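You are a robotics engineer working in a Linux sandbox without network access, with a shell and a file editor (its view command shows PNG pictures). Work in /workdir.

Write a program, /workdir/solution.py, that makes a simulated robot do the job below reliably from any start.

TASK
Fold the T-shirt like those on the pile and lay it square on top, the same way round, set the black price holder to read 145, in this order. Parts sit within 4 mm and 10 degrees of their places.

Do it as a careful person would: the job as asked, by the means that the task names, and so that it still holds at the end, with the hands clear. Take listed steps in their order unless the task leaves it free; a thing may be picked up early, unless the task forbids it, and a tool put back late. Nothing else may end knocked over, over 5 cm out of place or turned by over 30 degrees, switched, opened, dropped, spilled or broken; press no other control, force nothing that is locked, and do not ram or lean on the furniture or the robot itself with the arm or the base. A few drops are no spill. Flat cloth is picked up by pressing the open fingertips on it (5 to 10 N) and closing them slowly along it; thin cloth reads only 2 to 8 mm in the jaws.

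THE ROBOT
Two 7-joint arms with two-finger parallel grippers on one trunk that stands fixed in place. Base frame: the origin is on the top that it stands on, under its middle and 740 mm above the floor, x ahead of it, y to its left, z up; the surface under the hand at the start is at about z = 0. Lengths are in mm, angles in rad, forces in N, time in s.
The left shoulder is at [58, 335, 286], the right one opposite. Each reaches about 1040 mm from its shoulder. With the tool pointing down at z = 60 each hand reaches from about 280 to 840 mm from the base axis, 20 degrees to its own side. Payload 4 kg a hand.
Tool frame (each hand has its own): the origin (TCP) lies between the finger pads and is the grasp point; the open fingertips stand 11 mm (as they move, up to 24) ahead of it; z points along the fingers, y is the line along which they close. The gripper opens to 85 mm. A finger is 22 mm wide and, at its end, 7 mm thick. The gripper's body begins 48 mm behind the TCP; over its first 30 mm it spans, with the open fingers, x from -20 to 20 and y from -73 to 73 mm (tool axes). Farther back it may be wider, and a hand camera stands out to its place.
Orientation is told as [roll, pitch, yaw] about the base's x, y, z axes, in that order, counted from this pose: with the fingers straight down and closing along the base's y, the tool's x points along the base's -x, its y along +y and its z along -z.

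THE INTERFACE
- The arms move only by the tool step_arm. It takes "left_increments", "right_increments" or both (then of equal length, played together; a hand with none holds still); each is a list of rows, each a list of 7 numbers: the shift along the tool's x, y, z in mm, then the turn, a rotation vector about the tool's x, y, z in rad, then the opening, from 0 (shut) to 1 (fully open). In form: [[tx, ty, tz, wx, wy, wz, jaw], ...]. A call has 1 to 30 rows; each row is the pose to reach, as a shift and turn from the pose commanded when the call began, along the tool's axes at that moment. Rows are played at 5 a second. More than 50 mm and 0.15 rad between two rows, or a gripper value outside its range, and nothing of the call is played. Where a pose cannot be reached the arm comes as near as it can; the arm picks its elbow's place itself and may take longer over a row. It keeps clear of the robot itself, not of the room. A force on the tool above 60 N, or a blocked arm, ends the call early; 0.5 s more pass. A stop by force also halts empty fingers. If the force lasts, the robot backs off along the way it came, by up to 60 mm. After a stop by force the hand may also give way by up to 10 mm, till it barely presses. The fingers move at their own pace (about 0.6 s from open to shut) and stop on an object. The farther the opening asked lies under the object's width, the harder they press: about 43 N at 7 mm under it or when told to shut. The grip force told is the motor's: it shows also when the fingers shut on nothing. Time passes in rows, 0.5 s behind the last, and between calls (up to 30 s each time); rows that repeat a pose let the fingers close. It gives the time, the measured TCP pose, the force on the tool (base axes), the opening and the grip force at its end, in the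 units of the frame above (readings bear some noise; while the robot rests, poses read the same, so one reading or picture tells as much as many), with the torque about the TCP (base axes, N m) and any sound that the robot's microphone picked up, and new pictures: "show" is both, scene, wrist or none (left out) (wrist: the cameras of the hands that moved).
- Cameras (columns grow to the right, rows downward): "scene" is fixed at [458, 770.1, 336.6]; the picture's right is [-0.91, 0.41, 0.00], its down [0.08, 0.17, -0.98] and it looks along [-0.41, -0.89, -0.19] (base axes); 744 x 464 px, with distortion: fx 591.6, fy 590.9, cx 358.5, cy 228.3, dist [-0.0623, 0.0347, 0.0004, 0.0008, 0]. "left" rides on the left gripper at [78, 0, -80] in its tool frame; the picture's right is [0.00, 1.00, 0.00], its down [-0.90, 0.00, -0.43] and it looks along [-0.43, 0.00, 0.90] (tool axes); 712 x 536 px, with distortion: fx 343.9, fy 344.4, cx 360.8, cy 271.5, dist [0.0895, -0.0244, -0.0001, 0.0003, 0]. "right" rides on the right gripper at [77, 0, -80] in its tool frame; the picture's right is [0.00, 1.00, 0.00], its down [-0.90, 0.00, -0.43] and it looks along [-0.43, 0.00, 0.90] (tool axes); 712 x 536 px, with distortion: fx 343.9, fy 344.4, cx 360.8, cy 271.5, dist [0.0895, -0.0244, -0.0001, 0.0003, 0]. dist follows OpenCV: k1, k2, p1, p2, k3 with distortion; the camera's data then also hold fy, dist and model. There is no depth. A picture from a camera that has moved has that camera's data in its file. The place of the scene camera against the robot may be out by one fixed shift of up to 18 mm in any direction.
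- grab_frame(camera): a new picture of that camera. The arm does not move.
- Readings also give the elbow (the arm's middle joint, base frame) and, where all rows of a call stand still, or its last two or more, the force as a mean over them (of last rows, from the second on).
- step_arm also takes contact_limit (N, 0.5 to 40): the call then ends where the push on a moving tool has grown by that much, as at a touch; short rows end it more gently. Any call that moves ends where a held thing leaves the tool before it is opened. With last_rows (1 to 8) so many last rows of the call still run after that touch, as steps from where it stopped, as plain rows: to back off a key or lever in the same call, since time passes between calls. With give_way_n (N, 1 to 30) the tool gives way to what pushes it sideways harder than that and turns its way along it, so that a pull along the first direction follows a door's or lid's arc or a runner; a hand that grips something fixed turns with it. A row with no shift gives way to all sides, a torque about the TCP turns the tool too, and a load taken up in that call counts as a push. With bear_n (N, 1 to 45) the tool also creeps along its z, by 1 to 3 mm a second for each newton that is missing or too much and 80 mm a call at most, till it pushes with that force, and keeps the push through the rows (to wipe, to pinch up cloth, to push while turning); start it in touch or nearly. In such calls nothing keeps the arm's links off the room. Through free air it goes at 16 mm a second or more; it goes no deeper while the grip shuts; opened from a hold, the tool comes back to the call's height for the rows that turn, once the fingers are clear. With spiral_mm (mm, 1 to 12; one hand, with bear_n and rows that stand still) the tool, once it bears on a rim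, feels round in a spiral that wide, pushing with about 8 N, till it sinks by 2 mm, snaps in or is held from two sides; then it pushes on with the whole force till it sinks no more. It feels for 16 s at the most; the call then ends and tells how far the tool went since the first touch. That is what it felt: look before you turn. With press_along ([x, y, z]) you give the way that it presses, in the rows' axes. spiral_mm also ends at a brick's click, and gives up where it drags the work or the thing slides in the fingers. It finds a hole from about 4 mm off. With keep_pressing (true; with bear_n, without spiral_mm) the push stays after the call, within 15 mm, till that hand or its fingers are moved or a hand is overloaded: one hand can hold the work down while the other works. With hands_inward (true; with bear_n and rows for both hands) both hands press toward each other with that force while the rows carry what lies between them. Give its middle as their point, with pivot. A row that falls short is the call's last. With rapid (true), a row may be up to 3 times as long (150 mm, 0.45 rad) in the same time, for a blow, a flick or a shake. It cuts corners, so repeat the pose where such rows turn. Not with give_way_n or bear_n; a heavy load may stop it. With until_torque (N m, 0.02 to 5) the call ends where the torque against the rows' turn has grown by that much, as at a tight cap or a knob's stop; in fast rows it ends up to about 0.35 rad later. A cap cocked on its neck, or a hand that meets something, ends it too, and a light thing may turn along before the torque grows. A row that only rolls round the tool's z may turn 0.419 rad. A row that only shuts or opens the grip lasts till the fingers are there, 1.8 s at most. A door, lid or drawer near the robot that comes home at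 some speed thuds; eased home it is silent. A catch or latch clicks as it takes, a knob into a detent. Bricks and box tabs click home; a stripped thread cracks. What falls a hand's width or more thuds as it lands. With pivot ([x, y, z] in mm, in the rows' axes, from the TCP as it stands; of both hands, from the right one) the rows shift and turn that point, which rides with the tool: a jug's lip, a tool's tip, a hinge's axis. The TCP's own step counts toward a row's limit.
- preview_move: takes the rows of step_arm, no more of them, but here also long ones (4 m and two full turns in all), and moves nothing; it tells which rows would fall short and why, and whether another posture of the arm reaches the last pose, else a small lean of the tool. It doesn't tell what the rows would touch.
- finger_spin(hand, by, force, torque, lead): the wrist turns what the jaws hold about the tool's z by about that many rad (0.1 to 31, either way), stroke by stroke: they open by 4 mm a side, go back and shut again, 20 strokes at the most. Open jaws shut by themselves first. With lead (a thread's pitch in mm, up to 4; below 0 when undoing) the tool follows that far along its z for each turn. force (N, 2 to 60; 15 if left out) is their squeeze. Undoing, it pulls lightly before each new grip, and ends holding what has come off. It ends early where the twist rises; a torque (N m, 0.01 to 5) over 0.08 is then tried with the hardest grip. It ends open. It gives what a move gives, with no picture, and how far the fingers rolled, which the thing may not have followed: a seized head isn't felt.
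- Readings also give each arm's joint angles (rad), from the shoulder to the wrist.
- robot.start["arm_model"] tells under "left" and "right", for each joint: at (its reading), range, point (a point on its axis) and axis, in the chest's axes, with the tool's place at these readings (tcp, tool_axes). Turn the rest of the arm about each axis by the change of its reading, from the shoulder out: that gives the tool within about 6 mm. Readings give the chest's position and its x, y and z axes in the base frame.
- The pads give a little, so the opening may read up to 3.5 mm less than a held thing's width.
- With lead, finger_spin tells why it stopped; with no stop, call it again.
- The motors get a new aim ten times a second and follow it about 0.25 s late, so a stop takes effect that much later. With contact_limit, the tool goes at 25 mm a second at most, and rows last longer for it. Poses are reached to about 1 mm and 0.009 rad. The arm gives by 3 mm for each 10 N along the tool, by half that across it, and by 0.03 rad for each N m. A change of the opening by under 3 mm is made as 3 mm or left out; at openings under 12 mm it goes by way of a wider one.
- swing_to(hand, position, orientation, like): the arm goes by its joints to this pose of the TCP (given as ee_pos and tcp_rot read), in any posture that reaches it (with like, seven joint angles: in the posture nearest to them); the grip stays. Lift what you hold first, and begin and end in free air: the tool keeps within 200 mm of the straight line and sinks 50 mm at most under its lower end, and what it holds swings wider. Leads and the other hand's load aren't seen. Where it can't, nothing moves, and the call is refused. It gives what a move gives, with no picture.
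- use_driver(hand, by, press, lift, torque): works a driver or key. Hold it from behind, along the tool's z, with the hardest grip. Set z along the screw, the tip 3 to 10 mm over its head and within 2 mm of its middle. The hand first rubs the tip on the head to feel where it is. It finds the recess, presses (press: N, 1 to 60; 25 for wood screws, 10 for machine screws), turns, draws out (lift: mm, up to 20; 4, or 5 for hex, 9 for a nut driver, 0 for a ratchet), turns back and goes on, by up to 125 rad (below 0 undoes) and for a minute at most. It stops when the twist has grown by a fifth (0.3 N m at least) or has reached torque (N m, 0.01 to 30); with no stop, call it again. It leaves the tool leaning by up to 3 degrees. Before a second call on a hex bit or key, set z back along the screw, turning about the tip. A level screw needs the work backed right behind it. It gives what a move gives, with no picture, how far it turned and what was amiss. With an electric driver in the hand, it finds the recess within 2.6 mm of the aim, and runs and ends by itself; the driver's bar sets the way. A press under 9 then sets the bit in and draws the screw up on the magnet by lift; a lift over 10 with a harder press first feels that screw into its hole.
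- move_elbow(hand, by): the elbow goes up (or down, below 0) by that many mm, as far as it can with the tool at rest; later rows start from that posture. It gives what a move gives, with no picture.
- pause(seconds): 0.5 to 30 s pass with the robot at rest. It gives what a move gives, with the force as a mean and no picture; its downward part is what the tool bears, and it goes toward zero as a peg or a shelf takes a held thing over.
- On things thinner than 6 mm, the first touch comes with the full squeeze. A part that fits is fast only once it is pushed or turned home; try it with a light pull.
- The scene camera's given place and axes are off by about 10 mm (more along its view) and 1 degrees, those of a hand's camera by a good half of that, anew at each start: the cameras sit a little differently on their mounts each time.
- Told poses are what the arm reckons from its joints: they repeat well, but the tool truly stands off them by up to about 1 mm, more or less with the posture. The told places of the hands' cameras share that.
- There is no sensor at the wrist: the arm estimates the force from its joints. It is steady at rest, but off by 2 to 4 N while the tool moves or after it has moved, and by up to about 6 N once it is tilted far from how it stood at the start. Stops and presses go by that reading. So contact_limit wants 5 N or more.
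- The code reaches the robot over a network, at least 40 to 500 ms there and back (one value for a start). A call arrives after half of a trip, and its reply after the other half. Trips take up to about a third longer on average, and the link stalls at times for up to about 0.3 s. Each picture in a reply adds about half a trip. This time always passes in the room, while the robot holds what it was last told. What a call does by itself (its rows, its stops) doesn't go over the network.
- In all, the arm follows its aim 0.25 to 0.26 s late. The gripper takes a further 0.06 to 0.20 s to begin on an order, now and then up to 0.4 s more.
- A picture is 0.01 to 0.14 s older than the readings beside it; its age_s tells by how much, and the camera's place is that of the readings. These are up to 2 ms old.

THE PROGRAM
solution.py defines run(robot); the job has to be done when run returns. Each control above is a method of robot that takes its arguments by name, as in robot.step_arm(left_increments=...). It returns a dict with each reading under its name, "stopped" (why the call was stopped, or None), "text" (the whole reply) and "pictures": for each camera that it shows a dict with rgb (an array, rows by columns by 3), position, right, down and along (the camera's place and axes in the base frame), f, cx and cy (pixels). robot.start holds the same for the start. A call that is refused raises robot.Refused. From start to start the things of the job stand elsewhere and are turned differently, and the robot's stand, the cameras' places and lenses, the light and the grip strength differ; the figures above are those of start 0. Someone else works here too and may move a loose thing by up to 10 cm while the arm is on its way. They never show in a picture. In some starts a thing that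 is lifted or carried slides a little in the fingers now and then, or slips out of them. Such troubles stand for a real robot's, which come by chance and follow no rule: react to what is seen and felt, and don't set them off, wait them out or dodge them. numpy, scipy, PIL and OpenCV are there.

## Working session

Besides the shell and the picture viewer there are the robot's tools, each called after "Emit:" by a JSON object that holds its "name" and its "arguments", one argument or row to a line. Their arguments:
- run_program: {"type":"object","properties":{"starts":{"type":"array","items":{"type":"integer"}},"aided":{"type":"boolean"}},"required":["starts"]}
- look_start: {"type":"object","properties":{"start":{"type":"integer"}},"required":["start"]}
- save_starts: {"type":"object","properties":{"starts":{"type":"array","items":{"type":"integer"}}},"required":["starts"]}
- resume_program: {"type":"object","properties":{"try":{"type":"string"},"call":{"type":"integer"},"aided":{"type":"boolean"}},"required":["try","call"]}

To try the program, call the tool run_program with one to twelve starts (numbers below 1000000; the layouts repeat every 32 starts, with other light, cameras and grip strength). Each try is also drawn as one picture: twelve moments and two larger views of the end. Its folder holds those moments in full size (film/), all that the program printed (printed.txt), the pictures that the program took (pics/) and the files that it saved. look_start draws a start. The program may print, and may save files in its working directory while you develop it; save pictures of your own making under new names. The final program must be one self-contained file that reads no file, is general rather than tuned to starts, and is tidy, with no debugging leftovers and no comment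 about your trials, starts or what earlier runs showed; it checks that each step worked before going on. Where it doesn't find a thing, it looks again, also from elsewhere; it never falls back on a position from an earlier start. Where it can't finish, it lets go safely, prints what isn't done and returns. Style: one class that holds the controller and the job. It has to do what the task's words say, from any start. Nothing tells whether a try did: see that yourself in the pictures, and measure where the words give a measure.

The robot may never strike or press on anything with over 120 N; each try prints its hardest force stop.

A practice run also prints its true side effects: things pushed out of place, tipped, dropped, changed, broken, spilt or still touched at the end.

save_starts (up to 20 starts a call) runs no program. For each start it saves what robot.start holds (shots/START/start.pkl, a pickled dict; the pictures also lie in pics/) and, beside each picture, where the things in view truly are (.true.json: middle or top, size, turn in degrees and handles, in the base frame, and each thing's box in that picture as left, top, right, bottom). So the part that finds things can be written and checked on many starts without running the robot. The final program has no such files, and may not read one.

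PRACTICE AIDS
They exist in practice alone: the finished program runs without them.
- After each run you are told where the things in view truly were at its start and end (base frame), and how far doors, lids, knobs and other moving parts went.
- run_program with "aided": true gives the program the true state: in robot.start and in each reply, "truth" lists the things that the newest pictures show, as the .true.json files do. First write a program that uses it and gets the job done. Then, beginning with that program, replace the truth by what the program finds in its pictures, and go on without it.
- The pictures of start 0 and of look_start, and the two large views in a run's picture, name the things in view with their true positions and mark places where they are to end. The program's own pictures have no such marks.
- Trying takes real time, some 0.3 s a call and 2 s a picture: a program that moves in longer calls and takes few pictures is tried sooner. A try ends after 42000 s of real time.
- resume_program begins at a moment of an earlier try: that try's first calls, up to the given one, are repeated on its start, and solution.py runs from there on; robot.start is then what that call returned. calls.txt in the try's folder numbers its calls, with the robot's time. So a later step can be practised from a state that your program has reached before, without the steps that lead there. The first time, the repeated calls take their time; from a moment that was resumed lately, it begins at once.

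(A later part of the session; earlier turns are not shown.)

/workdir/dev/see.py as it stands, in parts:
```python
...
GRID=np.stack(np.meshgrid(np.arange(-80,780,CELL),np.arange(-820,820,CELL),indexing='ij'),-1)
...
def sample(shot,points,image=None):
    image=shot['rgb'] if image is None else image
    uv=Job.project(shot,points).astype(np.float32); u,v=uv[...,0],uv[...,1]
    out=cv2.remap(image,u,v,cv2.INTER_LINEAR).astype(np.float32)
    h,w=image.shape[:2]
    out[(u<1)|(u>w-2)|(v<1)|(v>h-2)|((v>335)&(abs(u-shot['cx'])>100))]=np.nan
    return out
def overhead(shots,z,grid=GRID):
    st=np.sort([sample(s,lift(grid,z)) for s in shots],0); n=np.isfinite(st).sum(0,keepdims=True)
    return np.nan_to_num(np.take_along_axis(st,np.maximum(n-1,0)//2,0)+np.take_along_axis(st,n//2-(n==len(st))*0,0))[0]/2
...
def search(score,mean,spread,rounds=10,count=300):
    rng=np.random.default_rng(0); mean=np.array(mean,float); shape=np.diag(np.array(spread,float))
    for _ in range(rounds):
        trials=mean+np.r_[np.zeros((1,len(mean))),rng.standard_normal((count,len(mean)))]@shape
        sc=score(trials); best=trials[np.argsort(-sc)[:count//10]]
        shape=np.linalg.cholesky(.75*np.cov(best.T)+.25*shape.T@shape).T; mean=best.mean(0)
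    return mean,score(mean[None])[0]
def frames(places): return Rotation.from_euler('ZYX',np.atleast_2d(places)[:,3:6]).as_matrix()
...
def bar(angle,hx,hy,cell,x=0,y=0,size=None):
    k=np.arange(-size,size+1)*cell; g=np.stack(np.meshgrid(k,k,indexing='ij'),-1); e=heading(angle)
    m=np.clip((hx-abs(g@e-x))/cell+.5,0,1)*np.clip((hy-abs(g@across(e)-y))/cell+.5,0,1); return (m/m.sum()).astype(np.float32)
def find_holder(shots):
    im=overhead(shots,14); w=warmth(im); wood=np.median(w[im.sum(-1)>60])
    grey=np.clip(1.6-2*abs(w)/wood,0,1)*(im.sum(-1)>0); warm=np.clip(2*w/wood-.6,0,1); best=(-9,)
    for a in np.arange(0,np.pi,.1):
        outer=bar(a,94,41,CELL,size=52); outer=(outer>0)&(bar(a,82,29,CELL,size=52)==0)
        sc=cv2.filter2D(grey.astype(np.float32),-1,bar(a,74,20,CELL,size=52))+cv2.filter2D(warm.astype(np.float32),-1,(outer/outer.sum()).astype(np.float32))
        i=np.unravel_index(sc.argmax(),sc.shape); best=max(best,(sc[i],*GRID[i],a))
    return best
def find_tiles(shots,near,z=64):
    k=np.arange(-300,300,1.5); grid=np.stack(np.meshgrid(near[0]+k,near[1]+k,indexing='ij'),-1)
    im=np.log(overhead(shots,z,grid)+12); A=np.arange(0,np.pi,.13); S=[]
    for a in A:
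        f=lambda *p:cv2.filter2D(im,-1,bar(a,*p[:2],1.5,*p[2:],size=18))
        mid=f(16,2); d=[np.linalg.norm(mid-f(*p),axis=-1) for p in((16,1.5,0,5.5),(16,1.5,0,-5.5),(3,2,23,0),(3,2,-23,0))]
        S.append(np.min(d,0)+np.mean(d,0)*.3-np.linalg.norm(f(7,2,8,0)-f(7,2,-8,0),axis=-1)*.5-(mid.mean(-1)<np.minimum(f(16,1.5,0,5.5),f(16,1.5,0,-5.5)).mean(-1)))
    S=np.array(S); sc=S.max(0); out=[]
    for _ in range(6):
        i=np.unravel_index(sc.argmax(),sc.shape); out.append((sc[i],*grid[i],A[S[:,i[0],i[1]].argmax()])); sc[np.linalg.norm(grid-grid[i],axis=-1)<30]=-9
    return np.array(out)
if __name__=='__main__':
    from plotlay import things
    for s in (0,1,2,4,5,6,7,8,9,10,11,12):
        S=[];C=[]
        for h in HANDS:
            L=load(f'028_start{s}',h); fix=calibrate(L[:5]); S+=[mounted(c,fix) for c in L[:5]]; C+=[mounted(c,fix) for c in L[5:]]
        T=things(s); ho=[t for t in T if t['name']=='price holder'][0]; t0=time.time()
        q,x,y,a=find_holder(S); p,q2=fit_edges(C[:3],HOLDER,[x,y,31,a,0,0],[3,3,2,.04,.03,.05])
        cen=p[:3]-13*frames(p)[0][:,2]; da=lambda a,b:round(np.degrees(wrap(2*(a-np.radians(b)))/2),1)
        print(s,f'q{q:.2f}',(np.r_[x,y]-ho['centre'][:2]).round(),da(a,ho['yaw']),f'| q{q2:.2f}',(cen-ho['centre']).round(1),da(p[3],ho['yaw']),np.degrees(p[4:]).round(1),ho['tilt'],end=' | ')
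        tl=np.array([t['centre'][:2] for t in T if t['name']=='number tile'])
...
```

```bash
cd /workdir/dev && python3 - <<'EOF'
s=open('see.py').read()
a=s.index("def find_tiles"); b=s.index("if __name__")
s=s[:a]+'''def find_tiles(shots,near,z=64):
    k=np.arange(-330,330,1.5); grid=np.stack(np.meshgrid(near[0]+k,near[1]+k,indexing='ij'),-1)
    im=np.log(overhead(shots,z,grid)+12); A=np.arange(0,np.pi,.2); S=[]
    for a in A:
        mid,left,right=(cv2.filter2D(im,-1,bar(a,15,1.5,1.5,0,y,size=12)) for y in (0,6,-6))
        S.append(np.minimum(np.linalg.norm(mid-left,axis=-1),np.linalg.norm(mid-right,axis=-1))*(mid.sum(-1)>np.minimum(left,right).sum(-1)))
    S=np.array(S); sc=S.max(0); out=[]
    logs=[np.log(cv2.GaussianBlur(s['rgb'],(0,0),.6)+12.).astype(np.float32) for s in shots]
    P=np.array([[x,y,0] for y in (0,5.5,-5.5) for x in (-15,-8,0,8,15)]+[[-22,0,0],[22,0,0]],float)
    def score(pl):
        W=pl[:,None,:3]+P@frames(pl).swapaxes(1,2); C=np.array([sample(s,W,l) for s,l in zip(shots,logs)])
        top=C[:,:,:5].mean(2,keepdims=True); d=np.minimum(np.linalg.norm(C-top,axis=-1),.7)
        each=d[...,5:10].mean(-1)+d[...,10:15].mean(-1)+d[...,15:].mean(-1)-3*d[...,:5].mean(-1)
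        seen=np.isfinite(each); hue=np.nan_to_num(top[:,:,0]-top[:,:,0].mean(-1,keepdims=True)); n=np.maximum(seen.sum(0),1)
        spread=(np.linalg.norm(hue-(hue*seen[...,None]).sum(0)/n[:,None],axis=-1)*seen).sum(0)/n
        return np.nan_to_num(each).sum(0)/(n+1)-2*spread
    for _ in range(40):
        i=np.unravel_index(sc.argmax(),sc.shape); sc[np.linalg.norm(grid-grid[i],axis=-1)<22]=-9
        p,q=search(score,[*grid[i],z,A[S[:,i[0],i[1]].argmax()],0,0],[3,3,.5,.1,.001,.001],5,100); out.append((q,*p))
    return np.array(sorted(out,reverse=True)[:6])
'''+s[b:]
s=s.replace("grey=np.clip(1.6-2*abs(w)/wood,0,1)*(im.sum(-1)>0);","grey=np.clip(1.6-2*abs(w)/wood,0,1)*(im.sum(-1)>0)*(np.linalg.norm(GRID[:,:,None]-[[60,330],[60,-330],[-20,0]],axis=-1).min(-1)>90);")
open('see.py','w').write(s)
EOF
python3 see.py | cut -d'|' -f1,3
```

```text
0 q1.98 [3. 0.] 2.9 | 0.97:106 0.94:90 0.83:81 0.82:222 0.80:125 0.80:245 3.2
1 q1.89 [2. 2.] 2.0 | 1.34:2 1.29:2 0.85:231 0.85:259 0.81:206 0.80:203 3.1
2 q1.95 [2. 3.] 1.1 | 1.38:3 1.11:99 1.00:3 0.95:140 0.90:175 0.85:246 3.1
4 q1.84 [5. 3.] -0.4 | 1.52:1 1.28:2 1.10:2 0.95:96 0.89:103 0.83:186 3.1
5 q1.98 [0. 2.] -1.1 | 1.47:1 1.26:1 0.85:157 0.84:269 0.78:105 0.77:193 3.1
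6 q1.94 [5. 2.] 1.9 | 1.47:2 1.33:2 1.02:1 0.89:184 0.85:217 0.82:222 3.2
7 q1.74 [4. 2.] -0.9 | 1.48:2 1.20:1 0.89:214 0.88:188 0.86:163 0.86:241 3.2
8 q1.89 [2. 3.] 2.4 | 1.30:1 1.29:1 0.86:196 0.85:283 0.83:272 0.77:227 3.2
9 q1.70 [3. 3.] 1.4 | 1.24:2 0.92:268 0.91:140 0.85:1 0.80:281 0.80:256 3.2
10 q1.98 [ 2. -1.] -0.1 | 1.43:1 1.27:1 0.86:237 0.85:284 0.82:212 0.82:213 3.1
11 q1.74 [3. 3.] 0.6 | 1.21:2 0.90:161 0.87:199 0.87:258 0.85:179 0.78:188 3.1
12 q1.98 [3. 2.] -0.9 | 1.47:2 1.26:2 1.12:1 0.95:173 0.89:174 0.87:216 3.2
```

```bash
cd /workdir && ls dev runs | head -100
```

```text
dev:
__pycache__
bot.py
cal.py
exp.py
job.py
kin.py
log.txt
plotlay.py
rig.py
see.py
t1.py
t2.py
t3.py
t4.py
t5.py
var
ws.py

runs:
002_start1
004_start13
005_start1
006_start13
007_start13
008_start13
008_start8
008_start9
009_start9
010_start9
011_start9
012_start9
013_start9
014_start9
015_start9
016_start9
017_start9
018_start9
019_start9
020_start9
021_start9
022_start9
023_start9
024_start9
025_start9
026_start9
027_start9
028_start0
028_start1
028_start10
028_start11
028_start12
028_start2
028_start4
028_start5
028_start6
028_start7
028_start8
028_start9
029_start5
```

```bash
cd /workdir && cat dev/job.py
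```

```text
"""Folds a T-shirt onto its pile, then sets a price holder to 145."""
import itertools

import cv2
import numpy as np
from scipy.spatial.transform import Rotation

HANDS = ("left", "right")
OTHER = {"left": "right", "right": "left"}
SIDE = {"left": 1.0, "right": -1.0}
UP = np.array([0.0, 0.0, 1.0])

# The arm, in mm. The hand is a set of balls: place from the shut fingertips in tool axes, and radius.
TIP = 24.0
UPPER_ARM, FOREARM, WRIST = 420.8, 314.4, 309.5
HAND_BALLS = np.array([[0, 0, -275, 46], [0, 0, -215, 46], [0, 0, -160, 46], [0, 0, -115, 40],
                       [78, 28, -115, 24], [78, -28, -115, 24], [0, 44, -88, 24], [0, -44, -88, 24], [0, 28, -48, 17], [0, -28, -48, 17],
                       [0, 20, -14, 12], [0, -20, -14, 12]], float)
RADII = np.r_[np.full(9, 50.0), HAND_BALLS[:, 3]]


def unit(v):
    v = np.asarray(v, float)
    return v / np.maximum(np.linalg.norm(v, axis=-1, keepdims=True), 1e-9)


def bearing(v):
    return np.arctan2(v[..., 1], v[..., 0])


def heading(angle):
    return np.stack([np.cos(angle), np.sin(angle)], -1)


def across(v):
    return np.stack([-v[..., 1], v[..., 0]], -1)


def wrap(angle):
    return (angle + np.pi) % (2 * np.pi) - np.pi


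def axes(pose):
    """Tool axes (as columns) of poses [x, y, z, yaw, lean, side lean].

    x, y, z is the point between the shut fingertips and yaw the side on which the camera
    stands. The fingers point down, leaning toward the camera's side and to the left of it.
    """
    pose = np.asarray(pose, float)
    flat = pose.reshape(-1, pose.shape[-1])
    zero = np.zeros(len(flat))
    turn = Rotation.from_rotvec(np.c_[zero, zero, flat[:, 3]]) * Rotation.from_rotvec(np.c_[flat[:, 5], -flat[:, 4], zero])
    return (turn.as_matrix() * [1, -1, -1]).reshape(pose.shape[:-1] + (3, 3))


def aim(point, z, turn=0.0, lean=(0.0, 0.0), free=(0.3, 0.6, 0.5)):
    """A wish for the planner: the fingertips' place, the turn of the yaw since the wish before, the
    lean in base axes, and how freely (rad) yaw, lean and side lean may differ from these."""
    return np.r_[point[:2], z, turn, lean, free]


class Job:
    def __init__(self, robot):
        self.robot = robot
        self.now = robot.start
        chest = np.array(robot.start["chest position"], float)
        model = robot.start["arm_model"]
        self.shoulder = {h: chest + [*model[h]["point"][0][:2], model[h]["point"][1][2]] for h in HANDS}
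        self.jaw = {h: 1.0 for h in HANDS}
        self.boxes = {"stand": (chest[0] - 40, chest[1], 0.0, 95, 75, 700)}

    # ------------------------------------------------------------------ moving

    def call(self, control, **arguments):
        reply = getattr(self.robot, control)(**arguments)
        if "left_ee_pos" in reply:
            self.now = reply
        return reply

    def tool(self, hand):
        turn = Rotation.from_euler("xyz", self.now[hand + "_tcp_rot"]).as_matrix() * [-1, 1, -1]
        return np.array(self.now[hand + "_ee_pos"], float), turn

    def pose(self, hand):
        tcp, turn = self.tool(hand)
        z = turn[:, 2]
        lean = unit(z[:2]) * np.arccos(np.clip(-z[2], -1, 1))
        yaw = bearing(Rotation.from_rotvec([-lean[1], lean[0], 0]).apply(turn[:, 0]))
        joints = self.now[hand + "_joint angles"]
        about = -SIDE[hand] * (joints[0] + joints[2] * np.cos(joints[1]) + joints[6] + joints[4] * np.cos(joints[5]))
        yaw = about + wrap(yaw - about)
        return np.r_[tcp + TIP * z, yaw, lean @ heading(yaw), lean @ heading(yaw + np.pi / 2)]

    def rows(self, hand, track):
        tcp, turn = self.tool(hand)
        goal = axes(track)
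        shift = (track[:, :3] - TIP * goal[:, :, 2] - tcp) @ turn
        return np.c_[shift, Rotation.from_matrix(turn.T @ goal).as_rotvec(), track[:, 6]].tolist()

    def move(self, *ways, speed=210.0, **options):
        """Moves through ways, each a dict from hand to pose, with the opening as a seventh number."""
        hands = [h for h in HANDS if any(h in way for way in ways)]
        at = {h: np.r_[self.pose(h), self.jaw[h]] for h in hands}
        track = {h: [] for h in hands}
        for way in ways:
            goal = {h: np.r_[way.get(h, ()), at[h][len(way.get(h, ())):]] for h in hands}
            count = 1
            for h in hands:
                change = goal[h] - at[h]
                turn = abs(change[3]) + np.linalg.norm(change[4:6])
                count = max(count, int(np.ceil(5 * max(np.linalg.norm(change[:3]) / speed, turn / 0.62))))
            for h in hands:
                track[h].extend(np.linspace(at[h], goal[h], count + 1)[1:])
            at = goal
        for first in range(0, len(track[hands[0]]), 30):
            part = {h: np.array(track[h][first:first + 30]) for h in hands}
            reply = self.call("step_arm", **{h + "_increments": self.rows(h, part[h]) for h in hands}, **options)
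            self.jaw.update({h: part[h][-1, 6] for h in hands})
            if reply["stopped"] or "out of reach" in reply["text"]:
                return False
        return True

    def grip(self, hands, opening, **options):
        return self.move({h: np.r_[self.pose(h), opening] for h in hands}, **options)

    # ------------------------------------------------------------------ planning

    def posture(self, hand, poses):
        """Elbow, wrist and tool axes with the elbow up, and how far the arm is stretched, bent and rolled."""
        turn = axes(poses)
        shoulder = self.shoulder[hand]
        wrist = poses[..., :3] - (WRIST + TIP) * turn[..., 2]
        span = np.linalg.norm(wrist - shoulder, axis=-1, keepdims=True)
        along = (wrist - shoulder) / span
        part = np.minimum((span ** 2 + UPPER_ARM ** 2 - FOREARM ** 2) / (2 * span), UPPER_ARM - 1)
        elbow = shoulder + along * part + unit(UP - along * along[..., 2:]) * np.sqrt(UPPER_ARM ** 2 - part ** 2)
        forearm = np.einsum("...i,...ij->...j", unit(wrist - elbow), turn)
        about = poses[..., 3] - bearing(wrist - shoulder)
        roll = about + wrap(bearing(forearm) - about)
        return elbow, wrist, turn, span[..., 0], np.arccos(np.clip(forearm[..., 2], -1, 1)), roll

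    def strain(self, poses):
        """By how much (mm) both arms' poses leave their reach or come too near to anything; zero is good."""
        found, balls = [], {}
        boxes = np.array(list(self.boxes.values()), float)
        for hand in HANDS:
            elbow, wrist, turn, span, bend, roll = self.posture(hand, poses[hand])
            shoulder, elbow, wrist = self.shoulder[hand], elbow[..., None, :], wrist[..., None, :]
            tool = poses[hand][..., None, :3] + np.einsum("...ij,kj->...ki", turn, HAND_BALLS[:, :3])
            balls[hand] = np.concatenate([shoulder + (elbow - shoulder) * np.linspace(0, 1, 5)[:, None],
                                          elbow + (wrist - elbow) * np.linspace(0.25, 1, 4)[:, None], tool], -2)
            found.append(np.stack([262 - span, span - 712, 200 * (bend - 1.93), 200 * (0.25 - bend), 200 * (abs(roll) - 2.7),
                                   150 - np.linalg.norm(wrist[..., 0, :2] - shoulder[:2], axis=-1)], -1))
            found.append((HAND_BALLS[:, 3] + 6 - tool[..., 2])[..., :-2])
            for column in self.shoulder.values():
                off = tool - column
                off[..., 2] = np.maximum(off[..., 2], 0)
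                found.append(HAND_BALLS[:, 3] + 66 - np.linalg.norm(off, axis=-1))
            off = tool[..., None, :2] - boxes[:, :2]
            out = np.stack([abs((off * heading(boxes[:, 2])).sum(-1)) - boxes[:, 3],
                            abs((off * across(heading(boxes[:, 2]))).sum(-1)) - boxes[:, 4], tool[..., 2:] - boxes[:, 5]], -1)
            distance = np.linalg.norm(np.maximum(out, 0), axis=-1) + np.minimum(out.max(-1), 0)
            found.append(HAND_BALLS[:, 3] + 8 - distance.min(-1))
        apart = np.linalg.norm(balls["left"][..., None, :] - balls["right"][..., None, :, :], axis=-1) - RADII - RADII[:, None]
        found.append(25 - apart.min(-1))
        return np.maximum(np.concatenate(found, -1), 0)

    def plan(self, wishes, yaws=None):
        """Chooses the tool orientations for lists of wishes (see aim), one list a hand.

        A hand in yaws starts afresh at its first wish, with that yaw or the opposite one; any other goes on
        from where it is. Returns the cost, the worst strain and the ways.
        """
        yaws = yaws or {}
        hands = list(wishes)
        wish = np.array([wishes[h] for h in hands], float)
        here = {h: self.pose(h) for h in HANDS}
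        starts = []
        for hand, first in zip(hands, wish[:, 0]):
            ahead = bearing(first[:3] - self.shoulder[hand])
            options = [here[hand][3]]
            if hand in yaws:
                options = ahead + wrap(2 * (yaws[hand] - ahead)) / 2 + np.array([-np.pi, 0, np.pi])
                options = options[np.argsort(abs(options + wish[hands.index(hand), :, 3].sum() / 2 - ahead))[:2]]
            starts.append(options)

        def poses_of(x, start):
            change = x.reshape(len(x), len(hands), -1, 3) * wish[..., 6:]
            yaw = np.array(start)[:, None] + np.cumsum(wish[..., 3] + change[..., 0], -1)
            lean = np.stack([(wish[..., 4:6] * heading(yaw)).sum(-1), (wish[..., 4:6] * across(heading(yaw))).sum(-1)], -1)
            place = np.broadcast_to(wish[..., :3], yaw.shape + (3,))
            return np.concatenate([place, yaw[..., None], lean + change[..., 1:]], -1)

        def residuals(x, start):
            ways = poses_of(x, start)
            poses = {}
            for hand in HANDS:
                way = ways[:, hands.index(hand)] if hand in hands else np.broadcast_to(here[hand], ways[:, 0].shape)
                before = way[:, :1] if hand in yaws else np.broadcast_to(here[hand], way[:, :1].shape)
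                poses[hand] = np.concatenate([way, (way + np.concatenate([before, way[:, :-1]], 1)) / 2], 1)
            smooth = np.diff(ways[..., 4:], axis=2).reshape(len(x), -1)
            return np.c_[x, smooth, self.strain(poses).reshape(len(x), -1) / 3]

        best = None
        for start in itertools.product(*starts):
            x = np.zeros(wish.size // 3)
            for _ in range(30):
                r = residuals(x + np.r_[np.zeros((1, len(x))), 1e-3 * np.eye(len(x))], start)
                slope = (r[1:] - r[0]) / 1e-3
                steps = np.array([np.linalg.solve(slope @ slope.T + damping * np.eye(len(x)), slope @ r[0]) for damping in (0, 10, 100, 1e3, 1e4)])
                steps /= np.maximum(1, 2.5 * abs(steps * wish[..., 6:].ravel()).max(1, keepdims=True))
                trials = x - np.concatenate([steps, 0.3 * steps, 0.1 * steps, 0 * steps[:1]])
                costs = (residuals(trials, start) ** 2).sum(1)
                x = trials[costs.argmin()]
                if costs.min() > 0.997 * costs[-1] - 0.01:
                    break
            if DBG: print(np.round(start,2),_,costs.min())
            if best is None or costs.min() < best[0]:
                worst = 3 * residuals(x[None], start)[0, len(x) + 2 * wish[:, 1:, 0].size:].max()
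                best = costs.min(), worst, [dict(zip(hands, way)) for way in poses_of(x[None], start)[0].swapaxes(0, 1)]
        return best

    def swing(self, hand, pose):
        """Goes by the joints to a pose, into the posture with the elbow up."""
        elbow, wrist, turn, _, bend, roll = self.posture(hand, pose)
        upper, forearm = unit(elbow - self.shoulder[hand]), unit(wrist - elbow)
        normal = unit(np.cross(upper, forearm))
        outward = heading(bearing(wrist - self.shoulder[hand]))
        like = [-SIDE[hand] * bearing(outward), np.arctan2(upper[:2] @ outward, upper[2]), 0, np.arccos(upper @ forearm),
                SIDE[hand] * np.arctan2(turn[:, 2] @ normal, turn[:, 2] @ np.cross(normal, forearm)), bend, -SIDE[hand] * roll]
        try:
            self.call("swing_to", hand=hand, position=(pose[:3] - TIP * turn[:, 2]).tolist(), like=[float(q) for q in like],
                      orientation=Rotation.from_matrix(turn * [-1, 1, -1]).as_euler("xyz").tolist())
        except self.robot.Refused:
            return False
        return True

    def travel(self, goal):
        """Takes empty hands to poses through free air, and leaves their elbows up."""
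        here = {h: self.pose(h) for h in HANDS}
        there = {h: goal.get(h, here[h])[:6] for h in HANDS}
        routes = [[there]] + [[{**here, h: there[h]}, there] for h in HANDS]
        for first, second in (HANDS, HANDS[::-1]):
            aside = np.r_[self.shoulder[first][:2] + [330, SIDE[first] * 60], 330, (here[first][3] + there[first][3]) / 2, 0, 0]
            routes.append([{first: aside, second: here[second]}, {first: aside, second: there[second]}, there])

        def cost(route):
            track = {h: np.concatenate([np.linspace(a[h], b[h], 9) for a, b in zip([here] + route, route)]) for h in HANDS}
            return self.strain(track).max() + 2 * len(route)

        above = {h: there[h] + [0, 0, max(0, 170 - there[h][2]), 0, 0, 0] for h in HANDS}
        routes += [[{h: above[h] if way[h] is there[h] else way[h] for h in HANDS} for way in route] + [there] for route in routes]
        route = min(routes, key=cost)
        if not self.move(*[{h: np.r_[way[h], goal.get(h, here[h])[6:]] for h in HANDS} for way in route]):
            for hand in goal:
                self.swing(hand, there[hand])
        for hand in goal:
            if np.linalg.norm(self.posture(hand, self.pose(hand))[0] - self.now[hand + "_elbow"]) > 70:
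                self.swing(hand, there[hand])

    # ------------------------------------------------------------------ cloth

    def pinch(self, hover, way, opening=0.4):
        """Presses the open fingertips on cloth at the poses in way and shuts them."""
        self.travel({h: np.r_[p, opening] for h, p in hover.items()})
        near = {h: np.r_[p[:3] - 12 * axes(p)[:, 2], p[3:]] for h, p in way.items()}
        self.move({h: p + [0, 0, 20, 0, 0, 0] for h, p in near.items()}, near)
        self.grip(way, opening, bear_n=7)
        self.grip(way, 0.0, bear_n=7)

    def let_go(self, away, opening=0.35):
        self.grip(away, opening)
        self.move(away)

    # ------------------------------------------------------------------ seeing

    def picture(self, camera):
        return self.call("grab_frame", camera=camera)["pictures"][camera]

    @staticmethod
    def project(shot, points):
        off = np.asarray(points, float) - shot["position"]
        depth = np.maximum(off @ shot["along"], 1e-3)
        x, y = np.clip(off @ shot["right"] / depth, -1.6, 1.6), np.clip(off @ shot["down"] / depth, -1.6, 1.6)
        k1, k2, p1, p2, k3 = shot["dist"]
        r = np.minimum(x * x + y * y, 2.0)
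        gain = 1 + r * (k1 + r * (k2 + r * k3))
        return np.stack([shot["cx"] + shot["f"] * (x * gain + 2 * p1 * x * y + p2 * (r + 2 * x * x)),
                         shot["cy"] + shot["fy"] * (y * gain + p1 * (r + 2 * y * y) + 2 * p2 * x * y)], -1)

    @staticmethod
    def rays(shot, pixels):
        lens = np.array([[shot["f"], 0, shot["cx"]], [0, shot["fy"], shot["cy"]], [0, 0, 1]])
        flat = cv2.undistortPoints(np.array(pixels, float).reshape(-1, 1, 2), lens, np.array(shot["dist"], float))[:, 0]
        return flat[:, :1] * shot["right"] + flat[:, 1:] * shot["down"] + shot["along"]
DBG=0
```

```bash
cd /workdir && cat dev/rig.py && cat dev/cal.py
```

```text
"""dev harness: logging, pickled pictures, resume support"""
import numpy as np, cv2, os, time, pickle, json, builtins, sys
import job
from job import *
np.set_printoptions(suppress=True,linewidth=200,precision=2)
def log(*a,**k):
    with open('log.txt','a') as f: builtins.print(*a,file=f)
job.print=log
def start_no():
    return int(os.getcwd().split('start')[-1].split('_')[0])
class Dev(Job):
    def __init__(s,robot):
        resumed='arm_model' not in robot.start
        if resumed:
            st=pickle.load(open('/workdir/shots/1/start.pkl','rb'))
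            robot.start['arm_model']=st['arm_model']; robot.start.setdefault('chest position',st['chest position'])
        s.n=0; s.quiet=False; s.t0=time.time()
        Job.__init__(s,robot)
        if resumed: s.jaw={h:(0. if s.now[h+'_grasp_force']>5 else min(1,s.now[h+'_finger_gap']/85)) for h in HANDS}
    def call(s,name,**kw):
        t=time.time(); r=Job.call(s,name,**kw); s.n+=1
        if r.get('truth'): s.truth=r['truth']
        for cam,c in (r.get('pictures') or {}).items():
            pickle.dump((c,r.get('truth'),{k:v for k,v in s.now.items() if k not in('pictures','truth','text')}),open(f'm{s.n:03d}_{cam}.pkl','wb'))
        if s.quiet: return r
        extra=[l for l in r['text'].split('\n') if not any(l.startswith(k) for k in('clock','left_','right_','chest','left joints','right joints'))]
        hs=[h for h in HANDS if h+'_increments' in kw or kw.get('hand')==h]
        log(f"[{s.n}] {name[:4]} t={r.get('clock')} T={time.time()-s.t0:.0f}",*(f"{h[0]}{s.pose(h)[:3].round().astype(int).tolist()}{s.pose(h)[3:].round(2).tolist()} F{np.round(s.now[h+'_contact_force']).astype(int).tolist()} g{s.now[h+'_finger_gap']}".replace(' ','') for h in hs),r['stopped'] or '',' | '.join(extra)[:300] if name!='grab_frame' else kw['camera'])
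        return r
def ortho(c,z=4,x0=50,x1=650,y0=-600,y1=250,s=1.):
    XX,YY=np.meshgrid(np.arange(x0,x1,s),np.arange(y0,y1,s),indexing='ij')
    uv=Job.project(c,np.stack([XX,YY,XX*0+z],-1)).astype(np.float32)
    return cv2.remap(c['rgb'],uv[...,0],uv[...,1],cv2.INTER_LINEAR)
def boxes_from(truth):
    B={}
    for i,t in enumerate(truth):
        if 'size' in t and t['name'] in('price holder','number tile','folded t-shirt','number board'):
            B[t['name']+str(i)]=(*t['centre'][:2],np.radians(t['yaw']),t['size'][0]/2,t['size'][1]/2,t['foot_top_z'][1] if t['name']!='number board' else 6)
    return B
def offline(s):
    from plotlay import things
    class R: pass
    r=R(); r.start=pickle.load(open(f'/workdir/shots/{s}/start.pkl','rb')); b=Job(r); b.boxes.update(boxes_from(things(s))); return b
def show(pl):
    return f'cost {pl[0]:.1f} worst {pl[1]:.1f} '+' ; '.join(h[0]+' '+' '.join(str(w[h][3:].round(2).tolist()).replace(' ','') for w in pl[2]) for h in pl[2][0])
def look(b,name):
    b.travel({'right':np.array([330,-330,400,-1.57,0,0.15,1]),'left':np.array([400,100,360,-.5,0,0,1])})
    c=b.picture('right'); cv2.imwrite(name+'.png',ortho(c)[...,::-1]); own(b); return c
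def own(b):
    for t in b.truth:
        if t['name']=='blue t-shirt': log('own',np.array(t['own_corners']).astype(int).tolist(),'neck',t['neck'],'open',t['lies_open'],'top',t['top_z'],'corners',np.array(t['corners']).astype(int).tolist()); return t
def fold(p,q,hgt,lead=.4,z0=0,z1=14):
    p,q=np.array(p,float),np.array(q,float); d=unit(q-p)
    return [aim(p,z0+75),aim(p,z0,free=(.05,.6,.05)),aim(p+(q-p)*.15,hgt*.7+z0),aim((p+q)/2,hgt+z0),aim(p+(q-p)*.85,hgt*.7+z1/2,lean=-d*lead*.7),aim(q,z1,lean=-d*lead),aim(q+d*20,z1+80,lean=-d*lead)]
def lookpile(b,name,c=(383,67)):
    b.travel({'left':np.array([c[0],c[1]-60,400,-1.57,0,0.15,1]),'right':np.array([400,-400,360,0,0,0,1])})
    c=b.picture('left'); cv2.imwrite(name+'.png',ortho(c,z=80,x0=150,x1=600,y0=-200,y1=330,s=.7)[...,::-1]); own(b); return c
from rig import *
import glob
from scipy.optimize import least_squares
def load(run,hand,n=None):
    out=[]
    for f in sorted(glob.glob(f'/workdir/runs/{run}/m*_{hand}.pkl'))[:n]:
        c,T,now=pickle.load(open(f,'rb')); c=dict(c); c['truth']=T; c['now']=now
        for k in('position','right','down','along'): c[k]=np.array(c[k],float)
        out.append(c)
    return out
def mounted(shot,fix):
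    frame=np.array([shot['right'],shot['down'],shot['along']])
    right,down,along=Rotation.from_rotvec(fix[3:]/400).as_matrix()@frame
    return {**shot,'position':shot['position']+fix[:3]@frame,'right':right,'down':down,'along':along}
def ground(shot,px,z=0):
    r=Job.rays(shot,px); return shot['position']+r*((z-shot['position'][2])/r[:,2:])
def calibrate(shots,step=1.5,verbose=False):
    mid=np.mean([s['position'][:2] for s in shots],0); fix=np.zeros(6)
    g=np.stack(np.meshgrid(*[np.arange(m-360,m+360,step) for m in mid],[0],indexing='ij'),-1)[:,:,0]
    for reach,scales in((24,(8,3,1.5)),(5,(1,.6))):
        views=[]
        for s in shots:
            uv=Job.project(mounted(s,fix),g).astype(np.float32)
            grey=np.log(cv2.GaussianBlur(s['rgb'].astype(np.float32).mean(2),(0,0),.7)+12)
            im=cv2.remap(grey,uv[...,0],uv[...,1],cv2.INTER_LINEAR)
            ok=(uv[...,0]>2)&(uv[...,0]<709)&(uv[...,1]>2)&((uv[...,1]<335)|((abs(uv[...,0]-s['cx'])<100)&(uv[...,1]<533)))
            d=cv2.GaussianBlur(im,(0,0),.8)-cv2.GaussianBlur(im,(0,0),4)
            views.append((np.tanh(d/.02),cv2.erode(ok.astype(np.uint8),np.ones((41,41))),uv))
        M=[]; r=18
        for i,j in itertools.combinations(range(len(shots)),2):
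            (a,oa,ua),(b,ob,ub)=views[i],views[j]; ok=oa&ob; m=r+reach; ok[:m]=ok[-m-1:]=0; ok[:,:m]=ok[:,-m-1:]=0
            pts=cv2.goodFeaturesToTrack(a,120,.02,14,mask=ok,blockSize=15)
            A=[];B=[]
            for x,y in ([] if pts is None else pts[:,0].astype(int)):
                sc=cv2.matchTemplate(b[y-m:y+m+1,x-m:x+m+1],a[y-r:y+r+1,x-r:x+r+1],cv2.TM_CCOEFF_NORMED)
                _,best,_,(u,v)=cv2.minMaxLoc(sc)
                if best>.55 and 0<u<2*reach and 0<v<2*reach:
                    gy,gx=np.gradient(sc[v-1:v+2,u-1:u+2].astype(float)); w=sc[v-1:v+2,u-1:u+2].astype(float)
                    H=np.array([[w[0,1]-2*w[1,1]+w[2,1],(w[0,0]+w[2,2]-w[0,2]-w[2,0])/4],[0,w[1,0]-2*w[1,1]+w[1,2]]]); H[1,0]=H[0,1]
                    if np.linalg.eigvalsh(H)[1]>-.008: continue
                    d=np.array([v,u])-reach-np.linalg.solve(H,[gy[1,1],gx[1,1]])
                    A.append(g[y,x]); B.append(g[y,x]+np.r_[d*step,0])
            if A: M.append((i,j,Job.project(mounted(shots[i],fix),A),Job.project(mounted(shots[j],fix),B)))
        def res(f): 
            S=[mounted(s,f) for s in shots]
            return np.concatenate([ground(S[i],a)-ground(S[j],b) for i,j,a,b in M])[:,:2]
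        for sc in scales:
            for _ in range(4):
                r0=res(fix); J=np.stack([res(fix+e)-r0 for e in np.eye(6)],-1).reshape(-1,6)
                w=np.repeat(1/(1+(r0**2).sum(1)/sc**2)**2,2)
                fix=fix-np.linalg.solve(J.T@(w[:,None]*J)+.05*np.eye(6),J.T@(w*r0.ravel())+.05*fix)
        e=np.linalg.norm(res(fix),axis=1)
        if verbose: print('   n',len(e),'in1',(e<1).sum(),'in2',(e<2).sum(),fix.round(1),end=';')
    return fix
if __name__=='__main__':
    for s in (0,1,2,4,5,6,7,8,9,10,11,12):
        for h in HANDS:
            t=time.time(); print(s,h[0],end=''); calibrate(load(f'028_start{s}',h,5),verbose=True); print(round(time.time()-t,1))
```

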